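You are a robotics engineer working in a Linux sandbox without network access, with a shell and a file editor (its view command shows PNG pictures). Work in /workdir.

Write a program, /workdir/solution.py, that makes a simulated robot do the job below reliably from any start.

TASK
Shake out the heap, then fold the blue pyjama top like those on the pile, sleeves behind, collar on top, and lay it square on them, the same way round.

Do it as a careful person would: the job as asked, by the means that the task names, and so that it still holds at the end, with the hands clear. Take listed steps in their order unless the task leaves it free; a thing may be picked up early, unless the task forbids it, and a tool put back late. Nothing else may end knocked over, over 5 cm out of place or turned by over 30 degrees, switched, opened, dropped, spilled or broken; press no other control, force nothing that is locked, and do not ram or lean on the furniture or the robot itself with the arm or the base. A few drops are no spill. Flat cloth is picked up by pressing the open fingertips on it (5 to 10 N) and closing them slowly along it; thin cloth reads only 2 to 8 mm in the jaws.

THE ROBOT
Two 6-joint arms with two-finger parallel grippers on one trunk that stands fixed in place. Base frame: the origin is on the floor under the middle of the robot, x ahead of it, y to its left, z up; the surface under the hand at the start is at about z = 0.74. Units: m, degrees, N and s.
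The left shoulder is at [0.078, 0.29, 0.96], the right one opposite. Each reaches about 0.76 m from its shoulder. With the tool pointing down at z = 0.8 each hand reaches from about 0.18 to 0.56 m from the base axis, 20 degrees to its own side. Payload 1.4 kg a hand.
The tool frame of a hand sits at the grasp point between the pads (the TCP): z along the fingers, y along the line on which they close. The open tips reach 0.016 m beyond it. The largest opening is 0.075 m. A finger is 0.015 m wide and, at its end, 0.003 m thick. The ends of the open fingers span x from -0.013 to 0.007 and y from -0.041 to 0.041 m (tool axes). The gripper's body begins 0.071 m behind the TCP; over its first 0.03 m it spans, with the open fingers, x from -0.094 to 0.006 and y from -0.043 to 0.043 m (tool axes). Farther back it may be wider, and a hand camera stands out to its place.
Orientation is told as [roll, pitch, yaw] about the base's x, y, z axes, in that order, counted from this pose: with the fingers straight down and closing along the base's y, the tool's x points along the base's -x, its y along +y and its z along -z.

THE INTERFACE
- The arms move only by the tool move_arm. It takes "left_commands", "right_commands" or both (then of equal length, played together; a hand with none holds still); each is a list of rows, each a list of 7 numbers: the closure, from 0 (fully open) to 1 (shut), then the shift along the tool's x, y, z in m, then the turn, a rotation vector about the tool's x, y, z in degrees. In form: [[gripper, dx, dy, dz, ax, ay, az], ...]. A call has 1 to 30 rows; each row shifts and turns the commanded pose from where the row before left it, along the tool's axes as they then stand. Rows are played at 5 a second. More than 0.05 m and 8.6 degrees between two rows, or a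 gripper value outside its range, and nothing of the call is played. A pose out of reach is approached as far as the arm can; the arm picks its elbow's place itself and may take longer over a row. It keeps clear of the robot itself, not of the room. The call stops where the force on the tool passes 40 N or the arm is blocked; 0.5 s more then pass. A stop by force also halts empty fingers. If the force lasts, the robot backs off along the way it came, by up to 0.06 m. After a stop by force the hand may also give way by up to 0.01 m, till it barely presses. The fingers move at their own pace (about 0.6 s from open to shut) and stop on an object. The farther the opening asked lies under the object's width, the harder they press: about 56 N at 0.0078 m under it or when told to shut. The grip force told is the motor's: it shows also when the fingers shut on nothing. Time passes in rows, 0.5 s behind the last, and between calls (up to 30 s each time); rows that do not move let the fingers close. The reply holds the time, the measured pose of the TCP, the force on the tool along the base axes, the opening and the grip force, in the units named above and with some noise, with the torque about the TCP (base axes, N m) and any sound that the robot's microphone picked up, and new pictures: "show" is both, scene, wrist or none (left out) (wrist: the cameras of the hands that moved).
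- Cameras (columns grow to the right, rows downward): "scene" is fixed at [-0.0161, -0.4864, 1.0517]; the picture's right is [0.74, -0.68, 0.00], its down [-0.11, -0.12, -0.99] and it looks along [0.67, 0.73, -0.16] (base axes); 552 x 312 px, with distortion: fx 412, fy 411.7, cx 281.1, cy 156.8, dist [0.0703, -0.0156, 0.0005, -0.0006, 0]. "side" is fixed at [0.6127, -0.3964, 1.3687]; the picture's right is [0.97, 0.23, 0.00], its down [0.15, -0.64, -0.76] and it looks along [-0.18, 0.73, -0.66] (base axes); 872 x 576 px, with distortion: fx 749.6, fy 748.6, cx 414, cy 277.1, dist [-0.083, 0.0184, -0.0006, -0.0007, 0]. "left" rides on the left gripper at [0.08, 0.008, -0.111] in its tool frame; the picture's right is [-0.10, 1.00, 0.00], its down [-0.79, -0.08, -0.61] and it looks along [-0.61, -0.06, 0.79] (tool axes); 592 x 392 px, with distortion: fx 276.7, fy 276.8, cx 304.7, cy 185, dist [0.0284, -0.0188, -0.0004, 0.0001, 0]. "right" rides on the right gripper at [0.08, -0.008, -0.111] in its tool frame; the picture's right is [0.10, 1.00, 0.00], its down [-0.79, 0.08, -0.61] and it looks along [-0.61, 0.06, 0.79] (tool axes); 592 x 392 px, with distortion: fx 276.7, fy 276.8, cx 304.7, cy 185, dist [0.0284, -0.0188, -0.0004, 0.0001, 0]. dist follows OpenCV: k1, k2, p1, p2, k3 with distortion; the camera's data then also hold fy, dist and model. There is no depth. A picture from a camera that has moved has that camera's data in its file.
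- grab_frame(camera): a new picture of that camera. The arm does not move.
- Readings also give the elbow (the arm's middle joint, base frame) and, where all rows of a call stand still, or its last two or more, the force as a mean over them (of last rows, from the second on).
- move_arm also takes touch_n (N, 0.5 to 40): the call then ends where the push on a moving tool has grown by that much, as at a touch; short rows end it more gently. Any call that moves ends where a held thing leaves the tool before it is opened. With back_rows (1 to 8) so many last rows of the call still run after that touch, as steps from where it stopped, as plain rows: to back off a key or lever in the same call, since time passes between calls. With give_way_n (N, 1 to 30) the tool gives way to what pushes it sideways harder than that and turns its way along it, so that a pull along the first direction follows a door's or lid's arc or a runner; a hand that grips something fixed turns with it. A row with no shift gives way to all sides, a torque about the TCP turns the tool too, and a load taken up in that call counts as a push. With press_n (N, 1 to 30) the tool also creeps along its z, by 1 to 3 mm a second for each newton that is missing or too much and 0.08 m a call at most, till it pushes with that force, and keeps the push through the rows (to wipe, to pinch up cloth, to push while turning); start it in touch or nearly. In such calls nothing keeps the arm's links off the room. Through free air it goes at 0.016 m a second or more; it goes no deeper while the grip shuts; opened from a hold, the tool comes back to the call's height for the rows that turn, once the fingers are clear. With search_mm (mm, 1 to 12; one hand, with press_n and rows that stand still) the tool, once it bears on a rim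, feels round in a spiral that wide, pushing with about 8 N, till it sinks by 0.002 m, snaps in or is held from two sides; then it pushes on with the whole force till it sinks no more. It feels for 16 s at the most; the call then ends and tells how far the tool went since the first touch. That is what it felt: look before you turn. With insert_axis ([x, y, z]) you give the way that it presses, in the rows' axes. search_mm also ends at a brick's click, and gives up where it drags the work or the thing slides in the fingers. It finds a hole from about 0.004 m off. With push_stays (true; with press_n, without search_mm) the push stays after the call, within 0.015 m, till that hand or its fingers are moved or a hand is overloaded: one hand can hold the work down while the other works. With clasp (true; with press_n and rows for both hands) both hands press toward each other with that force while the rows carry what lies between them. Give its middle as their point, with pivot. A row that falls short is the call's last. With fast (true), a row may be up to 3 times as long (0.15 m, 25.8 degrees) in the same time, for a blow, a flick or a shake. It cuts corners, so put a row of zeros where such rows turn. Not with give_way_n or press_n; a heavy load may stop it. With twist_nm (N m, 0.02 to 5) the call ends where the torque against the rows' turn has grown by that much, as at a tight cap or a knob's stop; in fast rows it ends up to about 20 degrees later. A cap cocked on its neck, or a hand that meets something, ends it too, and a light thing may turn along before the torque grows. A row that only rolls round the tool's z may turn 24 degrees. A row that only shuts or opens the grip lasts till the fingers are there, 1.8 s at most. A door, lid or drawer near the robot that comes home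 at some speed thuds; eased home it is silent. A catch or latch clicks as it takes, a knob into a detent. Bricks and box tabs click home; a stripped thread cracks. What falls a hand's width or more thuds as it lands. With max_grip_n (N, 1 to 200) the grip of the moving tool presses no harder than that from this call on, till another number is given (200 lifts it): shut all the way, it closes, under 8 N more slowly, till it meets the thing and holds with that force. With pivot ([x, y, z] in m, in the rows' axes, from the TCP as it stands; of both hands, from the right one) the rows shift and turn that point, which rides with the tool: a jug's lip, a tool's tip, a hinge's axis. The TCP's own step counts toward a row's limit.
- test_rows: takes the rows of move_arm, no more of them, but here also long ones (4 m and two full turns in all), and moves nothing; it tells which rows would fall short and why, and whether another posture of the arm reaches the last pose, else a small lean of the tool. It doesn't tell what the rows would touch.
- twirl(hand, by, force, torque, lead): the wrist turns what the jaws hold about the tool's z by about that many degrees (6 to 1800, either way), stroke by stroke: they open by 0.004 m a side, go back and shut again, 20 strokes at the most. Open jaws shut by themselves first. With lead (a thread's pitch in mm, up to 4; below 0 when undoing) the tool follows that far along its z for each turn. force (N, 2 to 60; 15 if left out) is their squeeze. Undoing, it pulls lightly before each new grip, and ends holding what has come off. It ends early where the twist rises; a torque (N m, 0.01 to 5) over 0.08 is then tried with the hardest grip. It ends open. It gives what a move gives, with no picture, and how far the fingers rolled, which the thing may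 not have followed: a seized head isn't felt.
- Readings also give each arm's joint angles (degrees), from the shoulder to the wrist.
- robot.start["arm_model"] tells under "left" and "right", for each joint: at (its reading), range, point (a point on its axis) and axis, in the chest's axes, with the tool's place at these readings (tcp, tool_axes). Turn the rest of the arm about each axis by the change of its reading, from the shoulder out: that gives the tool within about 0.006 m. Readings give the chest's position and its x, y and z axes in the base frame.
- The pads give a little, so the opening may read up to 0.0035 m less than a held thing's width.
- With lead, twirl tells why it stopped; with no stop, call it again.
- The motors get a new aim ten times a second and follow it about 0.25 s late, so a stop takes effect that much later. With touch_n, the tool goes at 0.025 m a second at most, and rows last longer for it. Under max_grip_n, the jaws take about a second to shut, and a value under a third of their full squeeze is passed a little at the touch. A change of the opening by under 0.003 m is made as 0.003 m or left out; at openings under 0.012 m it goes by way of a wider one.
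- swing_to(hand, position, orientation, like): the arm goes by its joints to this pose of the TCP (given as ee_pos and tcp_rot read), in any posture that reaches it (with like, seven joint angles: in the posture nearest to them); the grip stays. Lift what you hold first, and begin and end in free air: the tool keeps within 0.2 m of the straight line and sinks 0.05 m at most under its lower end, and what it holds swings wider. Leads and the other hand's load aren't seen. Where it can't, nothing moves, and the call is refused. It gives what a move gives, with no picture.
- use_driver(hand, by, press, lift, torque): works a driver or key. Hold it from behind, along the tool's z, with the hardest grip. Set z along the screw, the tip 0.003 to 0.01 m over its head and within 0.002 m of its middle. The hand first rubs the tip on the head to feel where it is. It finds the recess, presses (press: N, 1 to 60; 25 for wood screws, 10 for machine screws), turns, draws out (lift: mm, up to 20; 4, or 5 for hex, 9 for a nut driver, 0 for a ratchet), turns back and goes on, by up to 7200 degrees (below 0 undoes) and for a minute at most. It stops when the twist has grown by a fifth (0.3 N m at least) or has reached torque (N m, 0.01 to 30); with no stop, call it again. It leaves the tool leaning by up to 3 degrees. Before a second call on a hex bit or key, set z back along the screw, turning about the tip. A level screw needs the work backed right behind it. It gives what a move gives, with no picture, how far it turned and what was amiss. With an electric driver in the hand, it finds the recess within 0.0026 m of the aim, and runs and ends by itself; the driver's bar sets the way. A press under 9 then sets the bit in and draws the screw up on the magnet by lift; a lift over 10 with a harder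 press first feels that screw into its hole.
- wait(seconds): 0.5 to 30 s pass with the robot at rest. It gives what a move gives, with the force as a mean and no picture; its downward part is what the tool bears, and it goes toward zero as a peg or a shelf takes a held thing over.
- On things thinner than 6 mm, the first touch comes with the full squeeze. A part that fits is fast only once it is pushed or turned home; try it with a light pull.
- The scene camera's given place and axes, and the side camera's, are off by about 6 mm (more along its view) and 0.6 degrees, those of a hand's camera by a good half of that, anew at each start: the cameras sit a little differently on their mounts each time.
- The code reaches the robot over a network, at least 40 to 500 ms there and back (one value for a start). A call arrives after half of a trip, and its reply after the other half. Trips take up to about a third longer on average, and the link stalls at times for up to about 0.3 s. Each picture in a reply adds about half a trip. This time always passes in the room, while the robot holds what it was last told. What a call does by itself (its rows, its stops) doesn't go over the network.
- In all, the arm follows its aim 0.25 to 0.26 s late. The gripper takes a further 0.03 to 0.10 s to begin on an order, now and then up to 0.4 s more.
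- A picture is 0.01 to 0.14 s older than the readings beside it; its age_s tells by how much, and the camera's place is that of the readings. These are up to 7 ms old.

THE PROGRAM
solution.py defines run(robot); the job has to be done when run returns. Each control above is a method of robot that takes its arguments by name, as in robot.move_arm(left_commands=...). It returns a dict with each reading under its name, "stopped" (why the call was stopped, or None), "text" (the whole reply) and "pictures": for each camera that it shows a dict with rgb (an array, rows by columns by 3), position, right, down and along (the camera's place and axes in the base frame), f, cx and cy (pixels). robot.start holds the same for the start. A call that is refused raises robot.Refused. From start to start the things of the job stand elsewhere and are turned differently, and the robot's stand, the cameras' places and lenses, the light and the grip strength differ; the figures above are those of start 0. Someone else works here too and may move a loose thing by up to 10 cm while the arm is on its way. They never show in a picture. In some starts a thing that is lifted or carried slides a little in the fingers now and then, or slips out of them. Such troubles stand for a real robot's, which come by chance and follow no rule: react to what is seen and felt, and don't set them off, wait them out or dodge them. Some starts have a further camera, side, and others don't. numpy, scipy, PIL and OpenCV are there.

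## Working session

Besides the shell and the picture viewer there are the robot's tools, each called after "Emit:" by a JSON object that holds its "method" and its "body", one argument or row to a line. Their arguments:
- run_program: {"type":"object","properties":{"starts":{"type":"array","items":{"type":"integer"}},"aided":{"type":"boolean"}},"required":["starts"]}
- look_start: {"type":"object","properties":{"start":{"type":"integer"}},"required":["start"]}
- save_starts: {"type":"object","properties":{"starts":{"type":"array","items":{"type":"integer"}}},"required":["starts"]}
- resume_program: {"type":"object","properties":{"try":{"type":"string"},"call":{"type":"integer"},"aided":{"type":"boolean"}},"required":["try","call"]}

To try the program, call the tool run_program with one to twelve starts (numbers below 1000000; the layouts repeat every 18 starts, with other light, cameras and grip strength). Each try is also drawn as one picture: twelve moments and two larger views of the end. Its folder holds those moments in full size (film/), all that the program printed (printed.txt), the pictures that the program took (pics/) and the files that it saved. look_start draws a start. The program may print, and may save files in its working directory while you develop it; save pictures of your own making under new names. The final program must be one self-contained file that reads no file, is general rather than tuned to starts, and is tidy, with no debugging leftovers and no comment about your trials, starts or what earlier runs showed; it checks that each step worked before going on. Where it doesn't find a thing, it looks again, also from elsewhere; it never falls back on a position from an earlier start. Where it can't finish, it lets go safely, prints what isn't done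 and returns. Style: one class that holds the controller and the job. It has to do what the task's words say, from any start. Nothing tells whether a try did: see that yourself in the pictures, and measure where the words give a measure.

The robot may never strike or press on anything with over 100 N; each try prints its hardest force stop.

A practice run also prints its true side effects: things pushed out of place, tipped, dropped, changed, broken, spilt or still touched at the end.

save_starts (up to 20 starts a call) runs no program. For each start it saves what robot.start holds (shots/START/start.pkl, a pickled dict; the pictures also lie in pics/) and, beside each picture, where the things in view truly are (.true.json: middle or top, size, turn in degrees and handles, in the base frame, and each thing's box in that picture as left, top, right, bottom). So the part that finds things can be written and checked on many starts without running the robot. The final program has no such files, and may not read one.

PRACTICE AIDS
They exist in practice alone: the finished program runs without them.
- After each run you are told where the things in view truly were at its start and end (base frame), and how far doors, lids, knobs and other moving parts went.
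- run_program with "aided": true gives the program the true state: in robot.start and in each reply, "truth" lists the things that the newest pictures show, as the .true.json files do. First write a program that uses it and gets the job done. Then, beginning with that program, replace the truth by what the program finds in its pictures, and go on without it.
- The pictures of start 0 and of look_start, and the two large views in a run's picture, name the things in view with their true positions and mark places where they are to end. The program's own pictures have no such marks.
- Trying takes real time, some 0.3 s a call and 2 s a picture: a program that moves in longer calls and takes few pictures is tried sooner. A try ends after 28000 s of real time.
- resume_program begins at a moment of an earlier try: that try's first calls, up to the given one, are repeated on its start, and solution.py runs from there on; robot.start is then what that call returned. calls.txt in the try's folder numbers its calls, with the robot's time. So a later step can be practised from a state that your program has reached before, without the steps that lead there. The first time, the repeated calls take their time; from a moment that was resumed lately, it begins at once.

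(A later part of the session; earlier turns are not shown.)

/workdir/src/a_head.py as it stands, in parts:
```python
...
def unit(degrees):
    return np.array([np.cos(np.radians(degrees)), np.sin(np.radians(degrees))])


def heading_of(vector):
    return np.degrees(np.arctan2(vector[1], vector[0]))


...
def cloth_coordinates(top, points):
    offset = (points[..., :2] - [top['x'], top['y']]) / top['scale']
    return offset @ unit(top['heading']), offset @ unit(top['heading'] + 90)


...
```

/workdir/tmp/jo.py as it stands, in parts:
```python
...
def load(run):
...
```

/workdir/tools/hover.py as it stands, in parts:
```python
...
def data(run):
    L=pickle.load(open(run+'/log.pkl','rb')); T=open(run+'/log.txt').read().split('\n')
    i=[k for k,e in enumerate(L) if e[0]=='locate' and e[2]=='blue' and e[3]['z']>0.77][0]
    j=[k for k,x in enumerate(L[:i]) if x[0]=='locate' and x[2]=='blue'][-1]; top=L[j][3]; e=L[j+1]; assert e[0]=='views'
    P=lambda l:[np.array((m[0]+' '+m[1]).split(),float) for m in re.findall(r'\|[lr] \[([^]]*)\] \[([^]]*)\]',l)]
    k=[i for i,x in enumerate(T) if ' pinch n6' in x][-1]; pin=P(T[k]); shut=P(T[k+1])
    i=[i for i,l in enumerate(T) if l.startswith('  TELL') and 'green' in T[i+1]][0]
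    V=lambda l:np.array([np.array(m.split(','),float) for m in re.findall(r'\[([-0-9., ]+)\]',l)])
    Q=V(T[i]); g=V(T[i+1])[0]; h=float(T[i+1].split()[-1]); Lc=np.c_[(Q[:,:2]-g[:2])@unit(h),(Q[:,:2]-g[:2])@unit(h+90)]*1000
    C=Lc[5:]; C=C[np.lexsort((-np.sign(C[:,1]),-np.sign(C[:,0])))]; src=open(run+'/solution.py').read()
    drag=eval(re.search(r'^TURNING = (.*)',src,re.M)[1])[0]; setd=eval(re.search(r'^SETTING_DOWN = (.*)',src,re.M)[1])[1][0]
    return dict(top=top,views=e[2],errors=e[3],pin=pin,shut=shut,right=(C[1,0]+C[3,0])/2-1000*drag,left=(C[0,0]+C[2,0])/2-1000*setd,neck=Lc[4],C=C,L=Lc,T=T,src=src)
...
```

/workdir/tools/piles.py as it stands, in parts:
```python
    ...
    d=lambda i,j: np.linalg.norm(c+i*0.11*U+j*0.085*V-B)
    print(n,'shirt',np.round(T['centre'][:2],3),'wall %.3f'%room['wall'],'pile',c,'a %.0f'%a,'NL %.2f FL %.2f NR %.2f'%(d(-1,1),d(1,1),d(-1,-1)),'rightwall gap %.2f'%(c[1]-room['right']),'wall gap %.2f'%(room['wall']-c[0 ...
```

```bash
cd /workdir && python3 tools/fwd.py '027*,028*,029*,030*' 2>&1 | cut -c1-200; cat tools/half.py; cat tools/dry.py
```

```text
 0 027 72   right   -1 left  -11 | pile err   7  13  0.9 | tilts  36  -1 hang  22/-35  10/ 46 dz   3 neck  73 tip  -8 | turn  23/-59  10/  8 dz   7 neck  99 tip  23 | last  20/-51  -1/  5
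 0 028 90   right    1 left  -22 | pile err   5  10  0.9 | tilts  36 -12 hang  25/-35  -1/ 54 dz   6 neck  73 tip   4 | turn  22/-61   9/ 12 dz  12 neck  97 tip  35 | last  20/-51  -3/  7
 1 028 91   right    5 left   -5 | pile err  -9  -6 -0.9 | tilts  36 -16 hang  23/-33  -4/ 40 dz   3 neck  77 tip   1 | turn  23/-65   1/ 11 dz  11 neck 101 tip  32 | last  21/-51 -13/  8
 1 030 127  right    5 left  -15 | pile err  -8  -4 -1.2 | tilts  36 -10 hang  23/-36  -2/ 40 dz   4 neck  81 tip   5 | turn  25/-64   1/ 11 dz  12 neck 102 tip  31 | last  21/-50  -8/  6
 2 027 74   right   -6 left  -17 | pile err   2  12  1.2 | tilts  36  -3 hang  38/-26  -2/ 64 dz   3 neck  66 tip -15 | turn  26/-61   7/ 17 dz   9 neck  92 tip  19 | last  21/-55   8/ 10
 2 028 92   right   -3 left   -9 | pile err   2  16  1.1 | tilts  36 -19 hang  34/-31 -13/ 69 dz  -1 neck  68 tip -25 | turn  25/-63   5/ 31 dz   6 neck  94 tip  22 | last  21/-51  -1/ 25
 2 029 110  right    5 left   -6 | pile err   2  15  0.8 | tilts  36 -21 hang  41/ -7 -16/ 71 dz   0 neck  74 tip   1 | turn  25/-66   5/ 23 dz   8 neck 103 tip  51 | last  20/-52  -3/ 27
 3 027 75   right   -2 left  -11 | pile err   1 -10 -1.3 | tilts  36  -6 hang  23/-34   4/ 35 dz   7 neck  76 tip   1 | turn  23/-62   2/ 14 dz   8 neck  99 tip  18 | last  21/-52  -6/  6
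 3 028 93   right   -4 left  -14 | pile err   1 -11 -2.1 | tilts  36  -0 hang  23/-37   6/ 35 dz  11 neck  78 tip   6 | turn  25/-60   3/ 15 dz  11 neck  94 tip  19 | last  22/-51  -1/  5
 3 030 129  right    4 left  -13 | pile err   1 -13 -1.0 | tilts  36  -6 hang  23/-36   5/ 35 dz   9 neck  77 tip  -3 | turn  25/-62   3/ 13 dz  11 neck 105 tip  23 | last  22/-51  -6/  5
 4 027 76   right   -5 left  -20 | pile err  -1   2  0.3 | tilts  36  -4 hang  42/-44  -2/ 61 dz   5 neck  69 tip -19 | turn  27/-67   5/ 18 dz   7 neck 101 tip -11 | last  21/-54   8/  9
 4 028 94   right   -2 left  -20 | pile err  -1  -0 -0.1 | tilts  36  -3 hang  43/-33  -1/ 58 dz   2 neck  72 tip -23 | turn  29/-67   3/ 22 dz   6 neck 101 tip   5 | last  22/-50   7/  9
 4 029 112  right   -8 left  -11 | pile err  -1  -2  0.1 | tilts  36 -17 hang  44/-10 -10/ 65 dz  -4 neck  61 tip -46 | turn  27/-70   4/ 22 dz   9 neck  90 tip   5 | last  22/-52 -13/ 46
 5 027 77   right   -1 left   -6 | pile err -12 -14 -3.3 | tilts  36  -5 hang  22/-37   6/ 41 dz   5 neck  77 tip -16 | turn  23/-64   6/ 12 dz  14 neck 104 tip   4 | last  21/-51  -5/  5
 5 028 95   right    1 left   -9 | pile err -12 -14 -3.4 | tilts  36  -0 hang  22/-35   7/ 39 dz  11 neck  87 tip  19 | turn  25/-60   6/ 14 dz  11 neck 111 tip  29 | last  21/-51  -1/  5
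 6 028 96   right  -14 left  -15 | pile err  16   0 -0.3 | tilts  36  -3 hang  23/-41   3/ 34 dz   7 neck  87 tip  15 | turn  16/-75   7/ 12 dz -10 neck 103 tip  22 | last  12/-32  -4/ 10
 6 029 114  right   -5 left  -22 | pile err  15   1  0.5 | tilts  36  -6 hang  22/-40   1/ 37 dz  10 neck  80 tip   7 | turn  17/-75   8/ 15 dz  -2 neck  95 tip  21 | last  12/-30  -8/ 11
 6 030 132  right  -12 left  -11 | pile err  15   3  0.7 | tilts  36  -0 hang  22/-42   7/ 30 dz  10 neck  75 tip  -4 | turn  17/-73   8/ 14 dz   4 neck  95 tip   9 | last  13/-32  -3/ 12
 6 030 150  right  -15 left   -6 | pile err  16   2 -1.0 | tilts  36  -1 hang  22/-39   7/ 32 dz   8 neck  81 tip   9 | turn  17/-72   8/ 14 dz   8 neck  93 tip  27 | last  13/-32  -3/ 13
 7 027 79   right   -1 left  -17 | pile err  11   0  1.3 | tilts  36 -14 hang  23/-41   0/ 38 dz   4 neck  73 tip  -5 | turn  17/-73   4/  4 dz   5 neck 103 tip  26 | last  14/-35 -14/  4
 7 028 97   right    1 left  -14 | pile err   8   4 -0.4 | tilts  36  -2 hang  23/-41   5/ 32 dz  11 neck  82 tip  22 | turn  19/-67   6/ 15 dz  13 neck  97 tip  37 | last  14/-36  -4/  9
 7 030 133  right   -9 left  -15 | pile err   7   0  0.4 | tilts  36  -3 hang  23/-40   2/ 38 dz  10 neck  81 tip   9 | turn  21/-66   7/ 16 dz   3 neck  94 tip  12 | last  15/-41  -4/  5
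 8 028 98   right   -9 left  -12 | pile err  11   1  0.3 | tilts  36 -10 hang  22/-40  -3/ 42 dz   6 neck  74 tip -17 | turn  16/-68   7/  9 dz  -8 neck  96 tip -12 | last  13/-37 -10/  4
 8 029 116  right  -18 left   -8 | pile err  11  -1  0.0 | tilts  36 -15 hang  22/-39  -6/ 46 dz   4 neck  72 tip -16 | turn  17/-72   6/  3 dz  -8 neck  90 tip -15 | last  13/-36 -15/  3
 8 030 134  right   -4 left  -12 | pile err  12   0  1.1 | tilts  36 -15 hang  22/-40   2/ 37 dz   3 neck  73 tip   5 | turn  18/-72   7/  5 dz  -3 neck  97 tip  21 | last  14/-38 -15/  4
 8 030 152  right   -1 left   -8 | pile err  13   0  0.5 | tilts  36 -12 hang  24/-45   7/ 32 dz   7 neck  79 tip  13 | turn  21/-64   8/ 17 dz  -5 neck 100 tip  25 | last  15/-40 -12/  6
 9 027 81   right   -5 left  -16 | pile err  -4  -8 -0.2 | tilts  36  -0 hang  40/-26   7/ 52 dz   6 neck  75 tip -18 | turn  25/-63   3/ 18 dz   7 neck 103 tip  -9 | last  22/-52   3/  3
 9 028 99   right   -4 left  -12 | pile err  -5  -6 -0.6 | tilts  36 -13 hang  40/-28  -2/ 55 dz   4 neck  69 tip -20 | turn  26/-67   3/ 21 dz   0 neck  97 tip   8 | last  21/-52  -7/ 18
 9 029 117  right  -11 left  -16 | pile err  -5  -4  0.7 | tilts  36  -0 hang  36/-25   7/ 50 dz   5 neck  65 tip -37 | turn  25/-62   5/ 16 dz  13 neck  98 tip -10 | last  22/-52  -0/  6
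10 028 100  right    3 left  -18 | pile err -14  -5 -0.2 | tilts  36 -20 hang  23/-21  -6/ 47 dz   3 neck  73 tip   3 | turn  26/-58   4/ 11 dz  10 neck 106 tip  46 | last  21/-51 -18/ 32
11 027 83   right    6 left  -15 | pile err  -6  13  1.8 | tilts  36 -15 hang  40/-37 -10/ 72 dz   4 neck  72 tip  -6 | turn  25/-69  10/ 19 dz   8 neck  93 tip  26 | last  20/-51   0/ 27
11 028 101  right    7 left  -11 | pile err  -6  14  1.4 | tilts  36 -10 hang  37/-66 -13/ 79 dz   7 neck  69 tip -13 | turn  27/-70  11/ 26 dz   7 neck  92 tip  24 | last  21/-51   0/ 29
11 029 119  right  -14 left   -9 | pile err  -7  12  2.1 | tilts  36  -2 hang  35/-64   4/ 60 dz   5 neck  73 tip -28 | turn  28/-68  13/ 10 dz   3 neck 102 tip  11 | last  22/-52   1/ 23
11 030 137  right  -17 left  -14 | pile err  -8  14  2.4 | tilts  36  -6 hang  33/-81  -6/ 78 dz  10 neck  63 tip -29 | turn  26/-71  11/ 30 dz   7 neck  90 tip   8 | last  21/-52   1/ 25
12 029 102  right  -10 left  -14 | pile err  -5  -9 -2.4 | tilts  36  -7 hang  23/-37   9/ 26 dz   6 neck  78 tip -11 | turn  20/-69   3/ 14 dz  12 neck  95 tip   5 | last  19/-48  -8/  5
12 030 120  right  -12 left  -22 | pile err  -5 -11 -2.9 | tilts  36  -6 hang  22/-39   7/ 32 dz   6 neck  77 tip -14 | turn  19/-65   5/ 14 dz  13 neck  87 tip   3 | last  20/-50  -6/  6
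13 027 85   right   -6 left  -15 | pile err   3   3  0.9 | tilts  36  -1 hang  22/-39   7/ 49 dz  10 neck  79 tip -13 | turn  25/-54  10/ 15 dz   6 neck 104 tip   7 | last  21/-50  -1/  6
13 029 103  right    3 left   -9 | pile err   5   3  0.5 | tilts  36  -9 hang  23/-40  -0/ 53 dz   7 neck  74 tip -10 | turn  23/-57  11/ 10 dz  -1 neck  98 tip   9 | last  23/-51  -5/  7
13 030 121  right   -4 left  -22 | pile err   6   0  0.5 | tilts  36  -2 hang  23/-38   5/ 48 dz  11 neck  73 tip   4 | turn  25/-52  11/ 15 dz  12 neck 100 tip  22 | last  22/-50  -2/  5
14 029 104  right    1 left  -13 | pile err  -4  -3 -0.3 | tilts  36 -13 hang  43/-26 -11/ 64 dz   0 neck  72 tip -23 | turn  29/-70   7/  8 dz   1 neck 100 tip  16 | last  22/-53  -9/ 27
15 027 87   right   -8 left  -22 | pile err   3  -5 -0.8 | tilts  36  -1 hang  31/-20   7/ 53 dz   5 neck  70 tip -11 | turn  24/-60   7/ 15 dz  11 neck  96 tip   7 | last  22/-51   3/  2
15 029 105  right   -6 left  -13 | pile err   2  -1 -0.4 | tilts  36   0 hang  29/-21   9/ 49 dz   2 neck  71 tip  -8 | turn  25/-56   7/ 17 dz   9 neck 104 tip  20 | last  21/-51   2/  3
16 027 88   right    2 left   -7 | pile err   3   1  0.0 | tilts  36   0 hang  22/-40   6/ 30 dz  12 neck  96 tip  41 | turn  15/-71   6/ 15 dz  -4 neck 113 tip  37 | last  12/-41   0/  5
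16 029 106  right   15 left  -10 | pile err   2   3 -0.1 | tilts  35  -2 hang  23/-40   3/ 32 dz  10 neck  87 tip  40 | turn  13/-67   4/ 13 dz   3 neck 108 tip  57 | last  12/-40  -2/  4
16 030 124  right   22 left    0 | pile err   4   3 -0.2 | tilts  36 -40 hang  22/-38 -23/ 65 dz  -1 neck  97 tip  27 | turn  18/-66   3/  3 dz  -1 neck 108 tip  64 | last  16/-47 -21/ 31
16 030 142  right   19 left  -12 | pile err   1   2 -0.7 | tilts  36 -40 hang  24/-37 -20/ 58 dz   2 neck 100 tip  44 | turn  20/-71   0/ -2 dz   0 neck 111 tip  64 | last  17/-46 -25/ 42
17 027 89   right    7 left  -19 | pile err -24 -19 -0.3 | tilts  36  -8 hang  39/-60  -1/ 44 dz   2 neck  69 tip -29 | turn  29/-66   5/-20 dz  -6 neck 108 tip   3 | last  22/-52  -8/  3
17 029 107  right    1 left  -13 | pile err -23 -16 -1.1 | tilts  36  -4 hang  43/-41   2/ 41 dz   6 neck  64 tip -21 | turn  30/-63   6/-19 dz   5 neck 106 tip   9 | last  22/-51  -4/  1
# half.py 'runs-glob' : rectified views of the halved top before the second pinch
import sys,re,glob,pickle,cv2,numpy as np
sys.path.insert(0,'/workdir'); from solution import *
ims=[]; W,H=600,330; c=0.00092
for run in [r for g in sys.argv[1].split(',') for r in sorted(glob.glob('/workdir/runs/'+g),key=lambda r:int(r.split('start')[1]))]:
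    L=pickle.load(open(run+'/log.pkl','rb'))
    idx=[i for i,e in enumerate(L) if e[0]=='locate' and e[2]=='blue' and 0.744<e[3]['z']<0.77]
    i=idx[0]; e=[x for x in L[:i] if x[0]=='views'][-1]; v=[v for v in e[2] if v['hand']=='left'][0]; P=L[i][3]
    m,h=middle_of(P),P['heading']
    a,l=np.meshgrid((H/2-np.arange(H))*c-0.01,(W/2-np.arange(W))*c,indexing='ij'); g=m+a[...,None]*unit(h)+l[...,None]*unit(h+90)
    pl,fr=Folder.camera_of(v,e[3]['left']); loc=(np.dstack([g,np.full((H,W),0.745)])-pl)@fr
    px=cv2.projectPoints(loc.reshape(-1,3),np.zeros(3),np.zeros(3),*v['lens'])[0].reshape(H,W,2).astype(np.float32)
    im=cv2.remap(v['rgb'][:,:,::-1].copy(),px,None,cv2.INTER_CUBIC).astype(float)
    b=im[...,0]-im[...,2]>20; im=np.clip((im-np.median(im[b],0))*2.2+np.array([170,120,80]),0,255).astype(np.uint8)
    cv2.putText(im,run.split('/')[-1]+' cr %.0f sl %.0f hem %.0f'%(1000*P['crease'],1000*P['crease_slant'],1000*P['hem']),(4,16),0,0.5,(0,0,255),1); ims.append(im)
ims+=[0*ims[0]]*(-len(ims)%3); cv2.imwrite('/workdir/tmp/a.png',np.vstack([np.hstack(ims[i:i+3]) for i in range(0,len(ims),3)]))
import sys,pickle,json,glob,importlib.util,os,numpy as np
from scipy.spatial.transform import Rotation as Rot
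sp=importlib.util.spec_from_file_location('sol','/workdir/solution.py'); S=importlib.util.module_from_spec(sp); sp.loader.exec_module(S)
R0=np.diag([-1.,1,-1])
class Fake:
    class Refused(Exception): pass
    def __init__(s,n):
        s.start=pickle.load(open(f'/workdir/shots/{n}/start.pkl','rb')); th={}
        for f in glob.glob(f'/workdir/shots/{n if n else 18}/pics/*.true.json'):
            for t in json.load(open(f))['things']: th[t['name']]=t
        s.th=th; s.r=dict(s.start); s.dry=True
        s.p={h:(np.array(s.r[h+'_ee_pos']),Rot.from_euler('xyz',s.r[h+'_tcp_rot'],degrees=True).as_matrix()@R0) for h in S.HANDS}
        T=th['blue pyjama top']; s.walls=(T['centre'][0]+0.232,T['centre'][1]+0.46,T['centre'][1]-0.69); s.worst=[1,1,1]
    def locate(s,b,colour,top,cal):
        q=dict(seen=1,agrees=1,sticks_out=0)
        if cal:
            T=s.th['blue pyjama top']; oc=np.array(T['own_corners'])[:,:2]; o=(oc[0]+oc[1])/2
            return S.outline(x=o[0],y=o[1],heading=S.heading_of(T['neck'][:2]-o),errors={h:np.zeros(12) for h in S.HANDS},**q)
        if colour=='green' and not getattr(b,'pushed',0):
            G=s.th['folded green pyjama top']; a=G['yaw']+90; x,y=G['centre'][:2]-0.3415*S.unit(a); return {**top,'x':x,'y':y,'heading':a,**q}
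        return {**top,**q}
    def move_arm(s,**k):
        s.r=dict(s.r); s.r['pictures']={}
        for h in S.HANDS:
            rows=k.get(h+'_commands') or []; p,R=s.p[h]; assert len(rows)<=30
            for r in rows:
                m=3 if k.get('fast') else 1
                assert np.linalg.norm(r[1:4])<=0.05*m and np.linalg.norm(r[4:])<=8.6*m,r
                p=p+R@r[1:4]; R=R@Rot.from_rotvec(r[4:],degrees=True).as_matrix(); s.r[h+'_grip_width']=max(0.075*(1-r[0]),0.004)
                B=S.posture(h,S.pose_of(p+S.TIP*R[:,2],R),np.zeros(6))[1]; ok=B[:,0]>s.walls[0]-0.55
                c=[(s.walls[0]-B[:,0]-S.RADII).min(),(s.walls[1]-B[:,1]-S.RADII)[ok].min(),(B[:,1]-s.walls[2]-S.RADII)[ok].min()]; s.worst=np.minimum(s.worst,c)
            s.p[h]=(p,R); s.r[h+'_ee_pos']=p.tolist(); s.r[h+'_tcp_rot']=Rot.from_matrix(R@R0).as_euler('xyz',degrees=True).tolist()
        s.r['time_s']+=0.9+0.2*max(len(k.get(h+'_commands') or []) for h in S.HANDS); return s.r
    def wait(s,seconds): return s.r
os.chdir('/workdir/tmp')
for n in sys.argv[1:]:
    print('=====',n); f=Fake(int(n)); S.run(f); print('WALLS far/left/right',f.worst,'time %.0f'%f.r['time_s'])
```

```bash
cd /workdir && cat > tools/neck.py <<'E'
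import sys,re,glob,pickle,numpy as np
sys.path.insert(0,'/workdir'); from solution import *
rows=[]
V=lambda l:np.array([np.array(m.split(','),float) for m in re.findall(r'\[([-0-9., ]+)\]',l) if ',' in m])
P=lambda l:[np.array((m[0]+' '+m[1]).split(),float) for m in re.findall(r'\|[lr] \[([^]]*)\] \[([^]]*)\]',l)]
for run in [r for g in sys.argv[1].split(',') for r in sorted(glob.glob('/workdir/runs/'+g),key=lambda r:int(r.split('start')[1]))]:
    T=open(run+'/log.txt').read().split('\n'); L=pickle.load(open(run+'/log.pkl','rb'))
    k=[i for i,x in enumerate(T) if ' pinch n6' in x][-1]; pin=P(T[k])
    H=[e[3] for e in L if e[0]=='locate' and e[2]=='blue' and 0.744<e[3]['z']<0.77][-1]
    O=[e[3] for e in L if e[0]=='locate' and e[2]=='blue' and e[3]['z']<0.744][-1]
    t=[x for x in T[:k] if x.startswith('  TRUE') and 'neck=' in x]
    Q=V(t[-1]); Q0=V(t[0])
    uv=lambda top,p:np.array(cloth_coordinates(top,np.array(p)))*1000
    idx=[i for i,l in enumerate(T) if l.startswith('      hem') and i>k and 'STOP' not in T[i-1]]
    s=''
    for j in (idx[0],idx[1],idx[-4],idx[-3],idx[-1]):
        l,r=P(T[j-1]); n=V(T[j])[4]; d=heading_of(r-l); o=n-r[:3]
        s+=' |%4.0f %3.0f %3.0f'%(1000*o[:2]@unit(d),1000*o[:2]@unit(d+90),1000*o[2])
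    r=int(run.split('start')[1])
    rows.append((r%18,run.split('/')[-1].replace('_start',' ').ljust(8)+' wall %.3f'%(Q0[0][0]+0.232)+' open neck %3.0f %3.0f'%tuple(uv(O,Q0[1]))+' halved neck %3.0f %3.0f'%tuple(uv(H,Q[1]))+' mid %3.0f %3.0f'%tuple(uv(H,Q[0]))+' cr %3.0f'%(1000*H['crease'])+' rpinch %3.0f %3.0f t%3.0f'%(*uv(H,pin[1][:2]),pin[1][4])+s))
for l,r in sorted(rows): print('%2d'%l,r)
E
python3 tools/neck.py '027*,028*,029*,030*'
```

```text
 0 027 72   wall 0.745 open neck 428 -19 halved neck 441 -14 mid 329 -11 cr 222 rpinch 390  85 t -1 |  47 -25 -66 |  39 -31 -65 |  32   7 -57 |  38  -2 -57 |  35 -74 -17
 0 028 90   wall 0.745 open neck 428 -13 halved neck 441 -15 mid 326 -15 cr 218 rpinch 389  89 t-12 |  46 -22 -69 |  36 -22 -70 |  30  14 -54 |  35   7 -55 |  37 -72 -11
 1 028 91   wall 0.646 open neck 435   3 halved neck 436  -6 mid 325  -3 cr 223 rpinch 388  89 t-16 |  47  -4 -65 |  49 -14 -61 |  52  25 -53 |  55  19 -51 |  62 -56  -8
 1 030 127  wall 0.646 open neck 433   4 halved neck 436  -7 mid 324  -9 cr 223 rpinch 390  87 t-10 |  48 -10 -71 |  50  -7 -68 |  51  28 -60 |  57  19 -58 |  59 -58 -15
 2 027 74   wall 0.695 open neck 427 -13 halved neck 437 -14 mid 325 -14 cr 215 rpinch 393  85 t -3 |  36 -31 -65 |  29 -20 -70 |  23   2 -56 |  28  -5 -56 |  32 -73 -16
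 2 028 92   wall 0.695 open neck 428 -16 halved neck 444 -17 mid 332 -15 cr 218 rpinch 389  87 t-19 |  47 -21 -70 |  36 -23 -71 |  32  11 -51 |  35  -8 -58 |  43 -72  -8
 2 029 110  wall 0.695 open neck 426 -15 halved neck 441 -16 mid 330 -18 cr 220 rpinch 389  89 t-21 |  44 -24 -63 |  38 -18 -68 |  38   9 -48 |  41  -7 -51 |  41 -74 -14
 3 027 75   wall 0.650 open neck 422  12 halved neck 424 -10 mid 313 -13 cr 217 rpinch 391  86 t -6 |  28 -11 -67 |  31   0 -63 |  36  32 -59 |  41  26 -60 |  40 -51 -14
 3 028 93   wall 0.650 open neck 423  13 halved neck 419  -5 mid 306  -7 cr 216 rpinch 391  89 t -0 |  23  -7 -69 |  29   7 -65 |  32  33 -61 |  36  26 -64 |  34 -45 -14
 3 030 129  wall 0.650 open neck 420  14 halved neck 429 -13 mid 316 -14 cr 220 rpinch 390  88 t -6 |  29  -8 -72 |  38  -1 -68 |  41  32 -64 |  48  20 -65 |  44 -51  -9
 4 027 76   wall 0.683 open neck 428  -0 halved neck 438 -15 mid 324 -16 cr 222 rpinch 393  86 t -4 |  38 -12 -77 |  34   0 -76 |  34  32 -68 |  39  19 -71 |  42 -68 -13
 4 028 94   wall 0.683 open neck 429   1 halved neck 437  -9 mid 323 -10 cr 220 rpinch 393  87 t -3 |  36  -1 -71 |  35   6 -73 |  35  29 -65 |  40  14 -67 |  41 -63 -12
 4 029 112  wall 0.683 open neck 426   5 halved neck 433 -11 mid 322 -10 cr 221 rpinch 389  89 t-17 |  31 -25 -72 |  27 -13 -74 |  34  27 -54 |  35  12 -62 |  36 -57 -13
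 5 027 77   wall 0.679 open neck 430  23 halved neck 432  -3 mid 318  -5 cr 223 rpinch 391  87 t -5 |  34  -4 -75 |  43   2 -72 |  58  29 -67 |  61  39 -62 |  56 -50 -14
 5 028 95   wall 0.679 open neck 431  24 halved neck 432   4 mid 315  -2 cr 219 rpinch 392  89 t -0 |  36   4 -65 |  47  14 -61 |  58  36 -56 |  62  39 -54 |  56 -33 -21
 6 028 96   wall 0.641 open neck 417  -4 halved neck 434 -23 mid 319 -23 cr 217 rpinch 391  87 t -3 |  39 -18 -70 |  33  -5 -68 |  28  25 -57 |  28   0 -64 |  24 -69 -17
 6 029 114  wall 0.641 open neck 417  -5 halved neck 435 -18 mid 321 -19 cr 220 rpinch 391  89 t -6 |  39 -25 -64 |  26 -12 -61 |  23  19 -53 |  21  -1 -55 |  24 -63 -12
 6 030 132  wall 0.641 open neck 419  -6 halved neck 436 -20 mid 320 -17 cr 216 rpinch 392  89 t -0 |  37 -31 -70 |  26 -24 -66 |  20  22 -60 |  21   5 -62 |  24 -69 -16
 6 030 150  wall 0.641 open neck 417  -3 halved neck 431 -11 mid 322 -15 cr 217 rpinch 391  87 t -1 |  31 -28 -63 |  23  -6 -61 |  19  13 -59 |  23   3 -58 |  22 -57 -18
 7 027 79   wall 0.651 open neck 424  -7 halved neck 437 -16 mid 325 -13 cr 221 rpinch 389  85 t-14 |  38 -22 -61 |  36 -18 -57 |  32  10 -52 |  34  -3 -52 |  32 -63 -14
 7 028 97   wall 0.651 open neck 425  -7 halved neck 435 -16 mid 322 -15 cr 217 rpinch 391  88 t -2 |  38 -24 -68 |  37 -18 -65 |  27  24 -55 |  34  11 -57 |  36 -65 -10
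 7 030 133  wall 0.651 open neck 425  -6 halved neck 432  -6 mid 316  -9 cr 212 rpinch 392  89 t -3 |  33  -5 -61 |  32   1 -61 |  19  17 -56 |  26  -1 -57 |  23 -60 -20
 8 028 98   wall 0.692 open neck 423  -4 halved neck 433 -17 mid 320 -17 cr 219 rpinch 391  90 t-10 |  32 -23 -71 |  30 -12 -70 |  26  39 -53 |  26   7 -61 |  28 -69 -18
 8 029 116  wall 0.692 open neck 422  -2 halved neck 434 -16 mid 321 -16 cr 220 rpinch 389  89 t-15 |  33 -21 -72 |  26 -10 -71 |  27  23 -58 |  23   8 -60 |  25 -69 -17
 8 030 134  wall 0.692 open neck 421  -3 halved neck 429 -15 mid 319 -17 cr 221 rpinch 390  88 t-15 |  31 -13 -63 |  30  -7 -60 |  30  22 -53 |  28   8 -55 |  26 -61 -12
 8 030 152  wall 0.692 open neck 422  -5 halved neck 435 -15 mid 324 -15 cr 224 rpinch 391  89 t-12 |  36 -19 -62 |  35  -8 -56 |  32  20 -53 |  31   4 -51 |  33 -56 -14
 9 027 81   wall 0.731 open neck 431   9 halved neck 437  -4 mid 322  -4 cr 219 rpinch 391  88 t -0 |  39   0 -73 |  42   1 -73 |  45  33 -66 |  49  21 -70 |  43 -57 -20
 9 028 99   wall 0.731 open neck 430   7 halved neck 433  -5 mid 321   0 cr 226 rpinch 390  88 t-13 |  39  -9 -72 |  40 -11 -68 |  45  29 -58 |  48  14 -57 |  49 -56 -11
 9 029 117  wall 0.731 open neck 432   2 halved neck 439  -2 mid 325   0 cr 223 rpinch 391  87 t -0 |  40 -16 -74 |  39 -12 -70 |  41  27 -65 |  48  15 -67 |  45 -60 -17
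10 028 100  wall 0.678 open neck 443   0 halved neck 434   5 mid 322   5 cr 221 rpinch 389  89 t-20 |  46  -0 -63 |  52  -5 -60 |  56  25 -49 |  58  18 -49 |  63 -42  -7
11 027 83   wall 0.738 open neck 438 -22 halved neck 443  -6 mid 334  -1 cr 223 rpinch 389  85 t-15 |  51 -11 -60 |  51 -13 -63 |  38  -6 -53 |  44 -13 -50 |  45 -73 -12
11 028 101  wall 0.738 open neck 438 -19 halved neck 441  -7 mid 331  -2 cr 220 rpinch 391  87 t-10 |  49 -13 -71 |  44 -10 -71 |  35   5 -63 |  40  -8 -63 |  46 -74 -19
11 029 119  wall 0.738 open neck 440 -24 halved neck 450  -4 mid 333   1 cr 219 rpinch 390  87 t -2 |  58 -11 -68 |  55 -20 -72 |  49   5 -62 |  53  -8 -59 |  52 -75 -18
11 030 137  wall 0.738 open neck 440 -23 halved neck 444  -4 mid 332   3 cr 222 rpinch 391  87 t -6 |  50  -8 -62 |  43  -9 -68 |  34   6 -57 |  39  -9 -60 |  45 -73  -8
12 029 102  wall 0.643 open neck 423  14 halved neck 431  -7 mid 315  -4 cr 222 rpinch 391  91 t -7 |  31 -13 -74 |  39  -4 -65 |  41  35 -62 |  49  21 -64 |  46 -55 -24
12 030 120  wall 0.643 open neck 422  17 halved neck 424 -15 mid 310  -8 cr 220 rpinch 391  87 t -6 |  26 -10 -79 |  31  -4 -72 |  33  31 -67 |  39  25 -67 |  39 -57 -13
13 027 85   wall 0.706 open neck 429  -9 halved neck 444 -12 mid 329 -10 cr 221 rpinch 391  86 t -1 |  46  -7 -71 |  46 -12 -70 |  37  16 -61 |  42   8 -62 |  35 -67 -21
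13 029 103  wall 0.706 open neck 428  -7 halved neck 435 -14 mid 323 -10 cr 218 rpinch 391  88 t -9 |  38 -18 -72 |  34 -13 -71 |  33  20 -57 |  34  10 -58 |  37 -63 -19
13 030 121  wall 0.706 open neck 428  -4 halved neck 430 -11 mid 317 -11 cr 219 rpinch 391  89 t -2 |  39 -12 -71 |  35  -6 -71 |  31  20 -62 |  37  18 -60 |  33 -62 -14
14 029 104  wall 0.701 open neck 430   3 halved neck 436  -4 mid 324  -7 cr 222 rpinch 391  89 t-13 |  40  -9 -66 |  39   6 -70 |  41  30 -58 |  46  15 -56 |  47 -44 -11
15 027 87   wall 0.695 open neck 423   7 halved neck 425 -10 mid 312  -9 cr 220 rpinch 391  86 t -1 |  32 -15 -67 |  28  -2 -65 |  33  24 -60 |  38  18 -59 |  38 -51 -10
15 029 105  wall 0.695 open neck 424   4 halved neck 430  -8 mid 315 -10 cr 216 rpinch 392  85 t  0 |  35 -13 -63 |  33  -6 -63 |  37  30 -58 |  41  23 -58 |  39 -52 -17
16 027 88   wall 0.635 open neck 428  -6 halved neck 441 -14 mid 329 -10 cr 222 rpinch 392  84 t  0 |  52 -13 -58 |  54 -13 -54 |  50  30 -44 |  50  -2 -53 |  47 -58 -16
16 029 106  wall 0.635 open neck 429  -9 halved neck 442 -11 mid 330 -10 cr 226 rpinch 391  86 t -2 |  54 -18 -57 |  54 -22 -53 |  48  26 -44 |  51   4 -49 |  53 -52 -16
16 030 124  wall 0.635 open neck 428  -5 halved neck 441 -19 mid 330 -11 cr 221 rpinch 389  87 t-40 |  58 -11 -67 |  56 -12 -59 |  54  17 -39 |  51   9 -37 |  59 -51 -21
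16 030 142  wall 0.635 open neck 430  -3 halved neck 438  -6 mid 322  -8 cr 220 rpinch 390  88 t-40 |  53 -16 -55 |  58   0 -51 |  57  16 -37 |  56  14 -32 |  55 -38 -24
17 027 89   wall 0.682 open neck 454   2 halved neck 436   6 mid 321  12 cr 216 rpinch 389  87 t -8 |  46  14 -77 |  46   9 -78 |  61  38 -60 |  57  23 -68 |  60 -45 -21
17 029 107  wall 0.682 open neck 453   0 halved neck 437  13 mid 323  14 cr 215 rpinch 390  90 t -4 |  41   7 -69 |  42   3 -68 |  53  38 -54 |  53  28 -56 |  59 -33 -13
```

```bash
cd /workdir && cat tools/top.py && python3 tools/top.py '029*' laid && cp tmp/a.png tmp/a029.png && python3 tools/top.py '030*' laid && cp tmp/a.png tmp/a030.png
```

```text
# top.py 'runs-glob' [which: laid|last] : rectified views of the result, with the true green rectangle
import sys,re,glob,pickle,cv2,numpy as np
sys.path.insert(0,'/workdir'); import solution as S
from solution import *
which=sys.argv[2] if len(sys.argv)>2 else 'laid'; ims=[]; N=400; c=0.00085
for run in [r for g in sys.argv[1].split(',') for r in sorted(glob.glob('/workdir/runs/'+g),key=lambda r:int(r.split('start')[1]))]:
    L=pickle.load(open(run+'/log.pkl','rb')); txt=open(run+'/log.txt').read().split('\n')
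    idx=[i for i,e in enumerate(L) if e[0]=='locate' and e[2]=='blue' and e[3]['z']>0.77]
    if not idx: print(run,'none'); continue
    i=idx[0] if which=='laid' else idx[-1]; e=[x for x in L[:i] if x[0]=='views'][-1]; v=[v for v in e[2] if v['hand']=='right'][0]
    P=[x for x in L[:idx[0]] if x[0]=='locate' and x[2]=='green'][-1][3]
    if which!='laid': P=L[i][3]
    m,h=middle_of(P),P['heading']
    a,l=np.meshgrid((N/2-np.arange(N))*c,(N/2-np.arange(N))*c,indexing='ij'); g=m+a[...,None]*unit(h)+l[...,None]*unit(h+90)
    pl,fr=Folder.camera_of(v,e[3]['right']); loc=(np.dstack([g,np.full((N,N),0.792)])-pl)@fr
    px=cv2.projectPoints(loc.reshape(-1,3),np.zeros(3),np.zeros(3),*v['lens'])[0].reshape(N,N,2).astype(np.float32)
    im=cv2.remap(v['rgb'][:,:,::-1].copy(),px,None,cv2.INTER_CUBIC)
    cv2.rectangle(im,(int(N/2-.0945/c),int(N/2-.1145/c)),(int(N/2+.0945/c),int(N/2+.1145/c)),(0,0,255),1)
    cv2.putText(im,run.split('/')[-1],(4,16),0,0.5,(0,255,255),1); ims.append(im)
ims+=[0*ims[0]]*(-len(ims)%4); cv2.imwrite('/workdir/tmp/a.png',np.vstack([np.hstack(ims[i:i+4]) for i in range(0,len(ims),4)]))
```

View /workdir/tmp/a030.png

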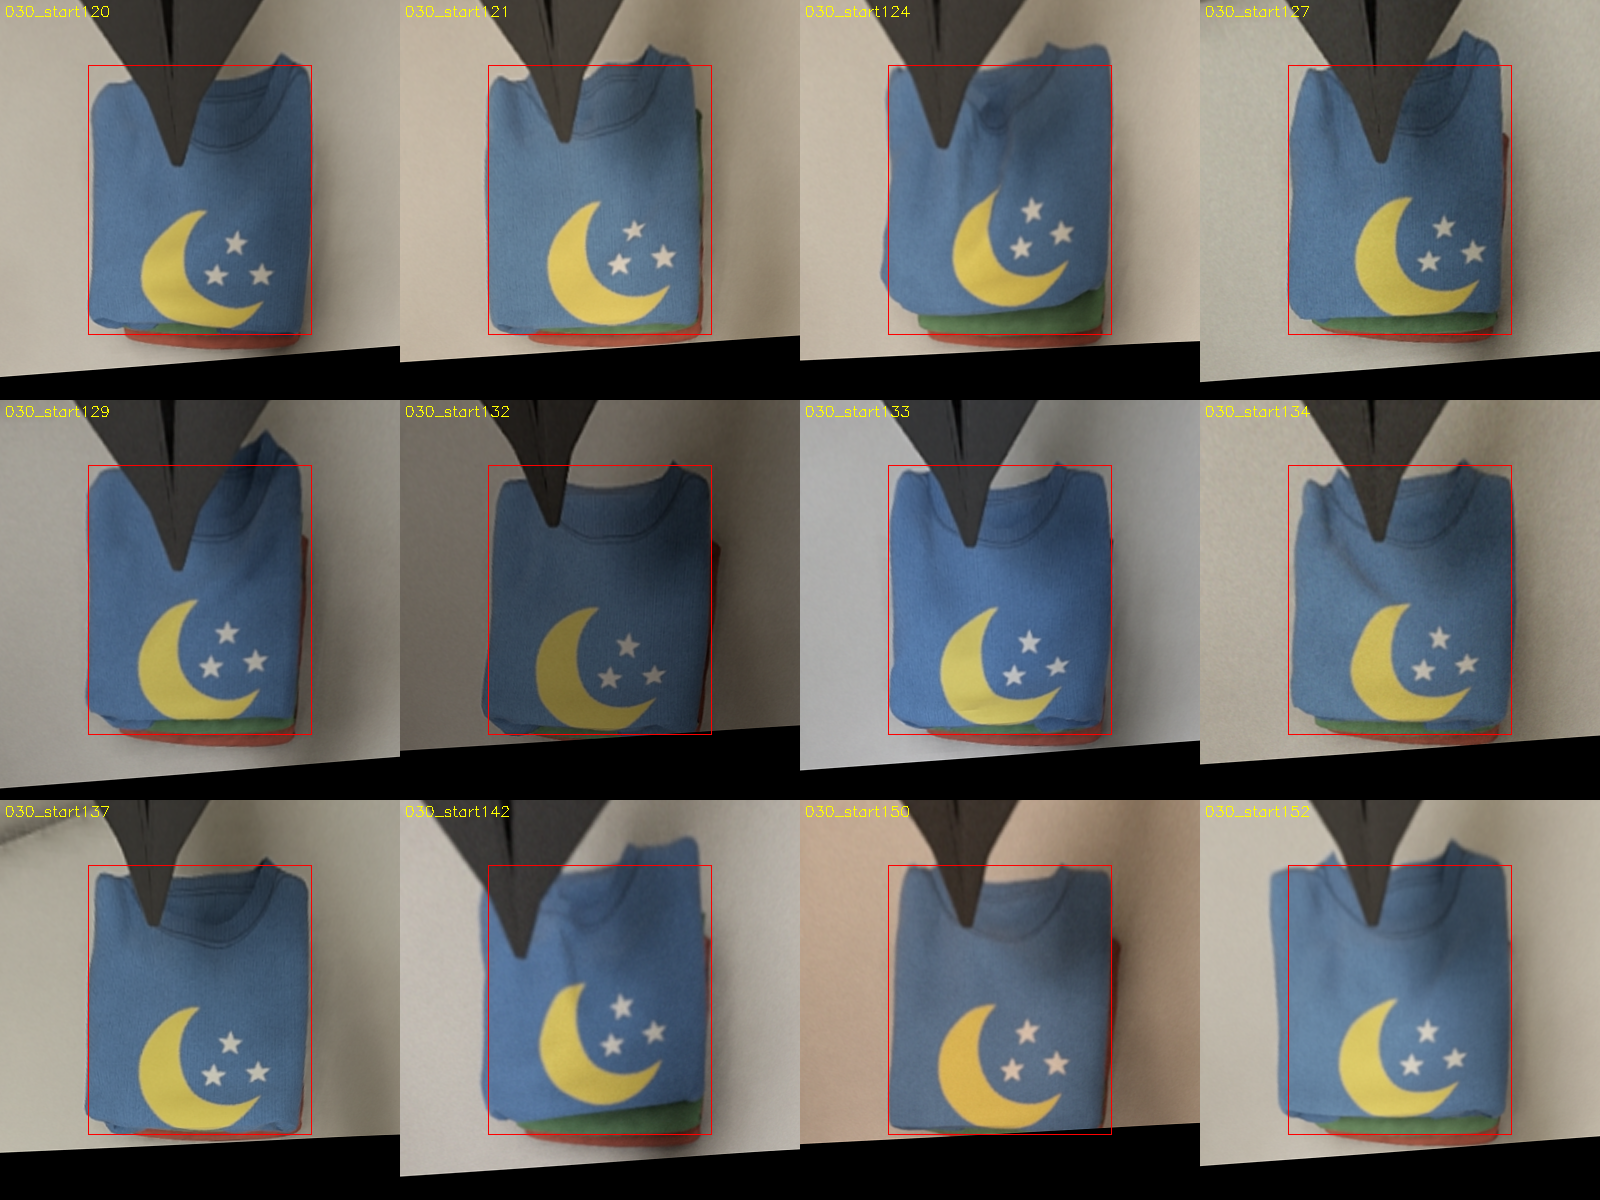

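```bash
cd /workdir && cat > tools/miss.py <<'E'
import sys,re,glob,pickle,numpy as np
sys.path.insert(0,'/workdir'); from solution import *
rows=[]; D=[]
P=lambda l:[np.array((m[0]+' '+m[1]).split(),float) for m in re.findall(r'\|[lr] \[([^]]*)\] \[([^]]*)\]',l)]
for run in [r for g in sys.argv[1].split(',') for r in sorted(glob.glob('/workdir/runs/'+g),key=lambda r:int(r.split('start')[1]))]:
    T=open(run+'/log.txt').read().split('\n')
    K=[i for i,x in enumerate(T) if ' pinch n6' in x]
    if len(K)!=2: continue
    a,b=P(T[K[0]]),P(T[K[1]]); m1=np.array([p[2]-0.743 for p in a])*1000; m2=np.array([p[2]-0.745 for p in b])*1000+m1
    tq=lambda k:re.findall(r' T(\S+)',T[k]); F=lambda k:re.findall(r' F(\S+)',T[k]); W=lambda k:re.findall(r' w(\S+)',T[k])
    k2=[i for i,x in enumerate(T) if ' pinch n5' in x][-1]; c=P(T[k2])
    r=int(run.split('start')[1]); D.append((r%18,b[1][4],m2[1]))
    rows.append((r%18,run.split('/')[-1].replace('_start',' ').ljust(8)+' first L %3.0f (t%3.0f) R %3.0f (t%3.0f) | second L %3.0f R %3.0f (t%3.0f)'%(m1[0],a[0][4],m1[1],a[1][4],m2[0],m2[1],b[1][4])+f' F{F(K[1])} T{tq(K[1])} closed dz {(c[0][2]-0.745)*1000:.0f} {(c[1][2]-0.745)*1000:.0f} W{W(k2)}'))
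for l,r in sorted(rows): print('%2d'%l,r)
D=np.array(D); A=np.c_[np.eye(18)[D[:,0].astype(int)],np.sin(np.radians(-D[:,1]))]; x=np.linalg.lstsq(A,D[:,2],rcond=None)[0]; print('drop per sin',x[-1],'layout',x[:-1].round(),'res',(A@x-D[:,2]).std())
E
python3 tools/miss.py '027*,028*,029*,030*'
```

```text
 0 027 72   first L  -2 (t 14) R   5 (t 30) | second L   1 R   2 (t -1) F['9', '9'] T['0.00', '-0.15'] closed dz -1 0 W['4.3', '6.0']
 0 028 90   first L   0 (t 14) R   3 (t 26) | second L   3 R   1 (t-12) F['8', '8'] T['-0.02', '0.07'] closed dz 0 0 W['6.5', '5.6']
 1 028 91   first L   0 (t-14) R  -2 (t -1) | second L   0 R   0 (t-16) F['9', '8'] T['0.04', '0.01'] closed dz 0 -1 W['4.5', '6.1']
 1 030 127  first L   0 (t-13) R   2 (t -0) | second L   2 R   4 (t-10) F['9', '8'] T['-0.10', '-0.02'] closed dz -1 0 W['4.8', '7.0']
 2 027 74   first L  -8 (t 14) R   1 (t -0) | second L  -6 R   2 (t -3) F['8', '10'] T['-0.06', '-0.06'] closed dz 0 1 W['5.1', '5.1']
 2 028 92   first L  -6 (t 14) R  -3 (t -0) | second L  -5 R   0 (t-19) F['8', '9'] T['0.07', '0.03'] closed dz -1 0 W['6.2', '6.0']
 2 029 110  first L  -7 (t 14) R   3 (t -0) | second L  -6 R   6 (t-21) F['8', '7'] T['-0.02', '0.03'] closed dz -1 0 W['3.7', '6.0']
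 3 027 75   first L  -2 (t 14) R   1 (t -0) | second L   0 R   1 (t -6) F['8', '9'] T['-0.10', '-0.04'] closed dz 0 1 W['4.0', '6.0']
 3 028 93   first L   0 (t 14) R   0 (t -1) | second L   2 R   0 (t -0) F['9', '11'] T['0.06', '-0.08'] closed dz 0 0 W['6.4', '6.2']
 3 030 129  first L   2 (t 14) R   7 (t -0) | second L   5 R   9 (t -6) F['8', '8'] T['-0.09', '-0.14'] closed dz -1 0 W['4.4', '7.3']
 4 027 76   first L  -2 (t 11) R  -1 (t -0) | second L   0 R   1 (t -4) F['8', '8'] T['-0.15', '-0.10'] closed dz 0 0 W['4.6', '6.5']
 4 028 94   first L  -3 (t 12) R   4 (t -1) | second L  -2 R   7 (t -3) F['9', '9'] T['-0.04', '-0.07'] closed dz 0 0 W['4.9', '6.1']
 4 029 112  first L  -1 (t 12) R  -3 (t -1) | second L   0 R   0 (t-17) F['8', '8'] T['0.10', '0.09'] closed dz 0 -1 W['4.8', '8.0']
 5 027 77   first L   4 (t  8) R   1 (t -0) | second L   4 R   3 (t -5) F['8', '10'] T['-0.03', '-0.11'] closed dz -1 1 W['4.4', '8.4']
 5 028 95   first L   5 (t  7) R   4 (t -1) | second L   4 R   5 (t -0) F['8', '9'] T['0.20', '-0.11'] closed dz 0 0 W['3.6', '6.0']
 6 028 96   first L   3 (t 14) R   4 (t -1) | second L   6 R   4 (t -3) F['9', '10'] T['-0.08', '-0.17'] closed dz 0 0 W['4.7', '5.3']
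 6 029 114  first L   3 (t 14) R  -1 (t -0) | second L   6 R  -2 (t -6) F['8', '10'] T['-0.09', '-0.02'] closed dz 0 1 W['4.6', '6.1']
 6 030 132  first L   2 (t 14) R  -1 (t -0) | second L   4 R  -2 (t -0) F['8', '10'] T['-0.08', '-0.13'] closed dz -1 0 W['5.0', '5.0']
 6 030 150  first L  -3 (t 14) R  -6 (t -0) | second L  -1 R  -6 (t -1) F['8', '10'] T['-0.13', '-0.05'] closed dz -1 1 W['6.6', '5.4']
 7 027 79   first L   2 (t 14) R   1 (t -0) | second L   4 R   3 (t-14) F['9', '9'] T['-0.07', '-0.07'] closed dz 0 0 W['5.3', '6.6']
 7 028 97   first L  -4 (t 14) R   4 (t  0) | second L  -2 R   5 (t -2) F['9', '9'] T['-0.11', '0.06'] closed dz -1 0 W['4.4', '5.3']
 7 030 133  first L   2 (t 14) R   8 (t -1) | second L   5 R  10 (t -3) F['8', '10'] T['-0.01', '0.04'] closed dz 0 0 W['4.9', '6.6']
 8 028 98   first L  -1 (t 14) R   0 (t -0) | second L   1 R   2 (t-10) F['8', '9'] T['-0.09', '0.18'] closed dz 0 0 W['6.3', '6.0']
 8 029 116  first L  -1 (t 14) R  -4 (t -0) | second L   1 R  -2 (t-15) F['9', '9'] T['-0.07', '0.09'] closed dz 0 0 W['5.1', '5.5']
 8 030 134  first L  -6 (t 14) R   5 (t -0) | second L  -4 R   8 (t-15) F['8', '8'] T['-0.07', '0.10'] closed dz 0 0 W['4.8', '6.3']
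 8 030 152  first L   3 (t 14) R   1 (t -0) | second L   4 R   3 (t-12) F['8', '10'] T['-0.10', '0.22'] closed dz 0 0 W['6.5', '5.0']
 9 027 81   first L   3 (t 14) R   2 (t -0) | second L   3 R   3 (t -0) F['9', '11'] T['-0.10', '0.04'] closed dz 0 1 W['4.3', '5.9']
 9 028 99   first L   0 (t 14) R   4 (t -0) | second L   1 R   6 (t-13) F['9', '7'] T['-0.08', '0.00'] closed dz 0 0 W['6.1', '5.3']
 9 029 117  first L   3 (t 14) R  -4 (t -1) | second L   3 R  -3 (t -0) F['7', '11'] T['-0.11', '-0.16'] closed dz -1 1 W['6.7', '5.6']
10 028 100  first L  -2 (t 13) R   3 (t -1) | second L   0 R   6 (t-20) F['9', '6'] T['-0.00', '0.03'] closed dz 0 0 W['5.3', '6.1']
11 027 83   first L  -7 (t 14) R   1 (t -0) | second L  -3 R   3 (t-15) F['8', '8'] T['-0.05', '0.02'] closed dz 0 0 W['4.8', '5.3']
11 028 101  first L  -5 (t 14) R  -5 (t -0) | second L  -2 R  -4 (t-10) F['8', '9'] T['-0.04', '0.17'] closed dz -1 0 W['4.8', '6.0']
11 029 119  first L   1 (t 14) R   1 (t -1) | second L   4 R   1 (t -2) F['7', '10'] T['-0.04', '-0.07'] closed dz -1 0 W['4.2', '5.3']
11 030 137  first L  -5 (t 14) R  -3 (t -0) | second L  -2 R  -3 (t -6) F['9', '10'] T['0.05', '-0.01'] closed dz 0 1 W['5.3', '6.5']
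12 029 102  first L   4 (t 14) R   0 (t -0) | second L   5 R   0 (t -7) F['8', '9'] T['-0.11', '0.06'] closed dz 0 0 W['6.4', '6.4']
12 030 120  first L   4 (t 14) R  -3 (t -0) | second L   6 R  -4 (t -6) F['7', '8'] T['-0.19', '-0.01'] closed dz 0 0 W['6.1', '6.1']
13 027 85   first L   7 (t 14) R   4 (t -1) | second L   6 R   5 (t -1) F['9', '12'] T['-0.03', '-0.22'] closed dz -1 0 W['4.6', '5.0']
13 029 103  first L   1 (t 14) R  -2 (t -0) | second L   2 R  -1 (t -9) F['9', '10'] T['-0.12', '-0.11'] closed dz 0 0 W['4.9', '6.8']
13 030 121  first L   0 (t 14) R   1 (t -0) | second L   2 R   1 (t -2) F['8', '10'] T['-0.01', '-0.08'] closed dz 0 0 W['5.2', '5.2']
14 029 104  first L   0 (t  4) R   5 (t -1) | second L   1 R   9 (t-13) F['10', '9'] T['-0.11', '-0.00'] closed dz 0 0 W['6.2', '6.6']
15 027 87   first L   2 (t 14) R  -3 (t  0) | second L   4 R  -3 (t -1) F['8', '13'] T['0.01', '-0.18'] closed dz 0 0 W['5.9', '6.9']
15 029 105  first L  -5 (t 14) R   3 (t -1) | second L  -3 R   4 (t  0) F['9', '9'] T['0.01', '-0.16'] closed dz -1 -1 W['4.6', '6.4']
16 027 88   first L   1 (t-14) R   5 (t -1) | second L   2 R   9 (t  0) F['8', '9'] T['-0.07', '-0.10'] closed dz 1 2 W['11.0', '10.6']
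16 029 106  first L   0 (t-15) R   5 (t -1) | second L   2 R   9 (t -2) F['9', '9'] T['-0.03', '-0.16'] closed dz 0 0 W['6.4', '6.4']
16 030 124  first L  -3 (t-15) R  -2 (t -0) | second L  -3 R   4 (t-40) F['9', '7'] T['0.04', '0.10'] closed dz 0 0 W['4.8', '5.2']
16 030 142  first L  -3 (t-15) R   8 (t -1) | second L  -2 R  15 (t-40) F['8', '8'] T['-0.04', '0.08'] closed dz -1 1 W['4.7', '5.8']
17 027 89   first L   8 (t 14) R  -2 (t -0) | second L  11 R  -3 (t -8) F['8', '8'] T['-0.08', '0.10'] closed dz -1 0 W['5.1', '6.3']
17 029 107  first L  -1 (t 14) R  -4 (t -0) | second L   2 R  -5 (t -4) F['10', '9'] T['0.03', '-0.02'] closed dz -1 0 W['6.0', '6.2']
drop per sin 0.5486916706909032 layout [ 1.  2.  3.  3.  3.  4. -2.  6.  3.  2.  6. -1. -2.  2.  9.  0.  9. -4.] res 2.967625556735802
```

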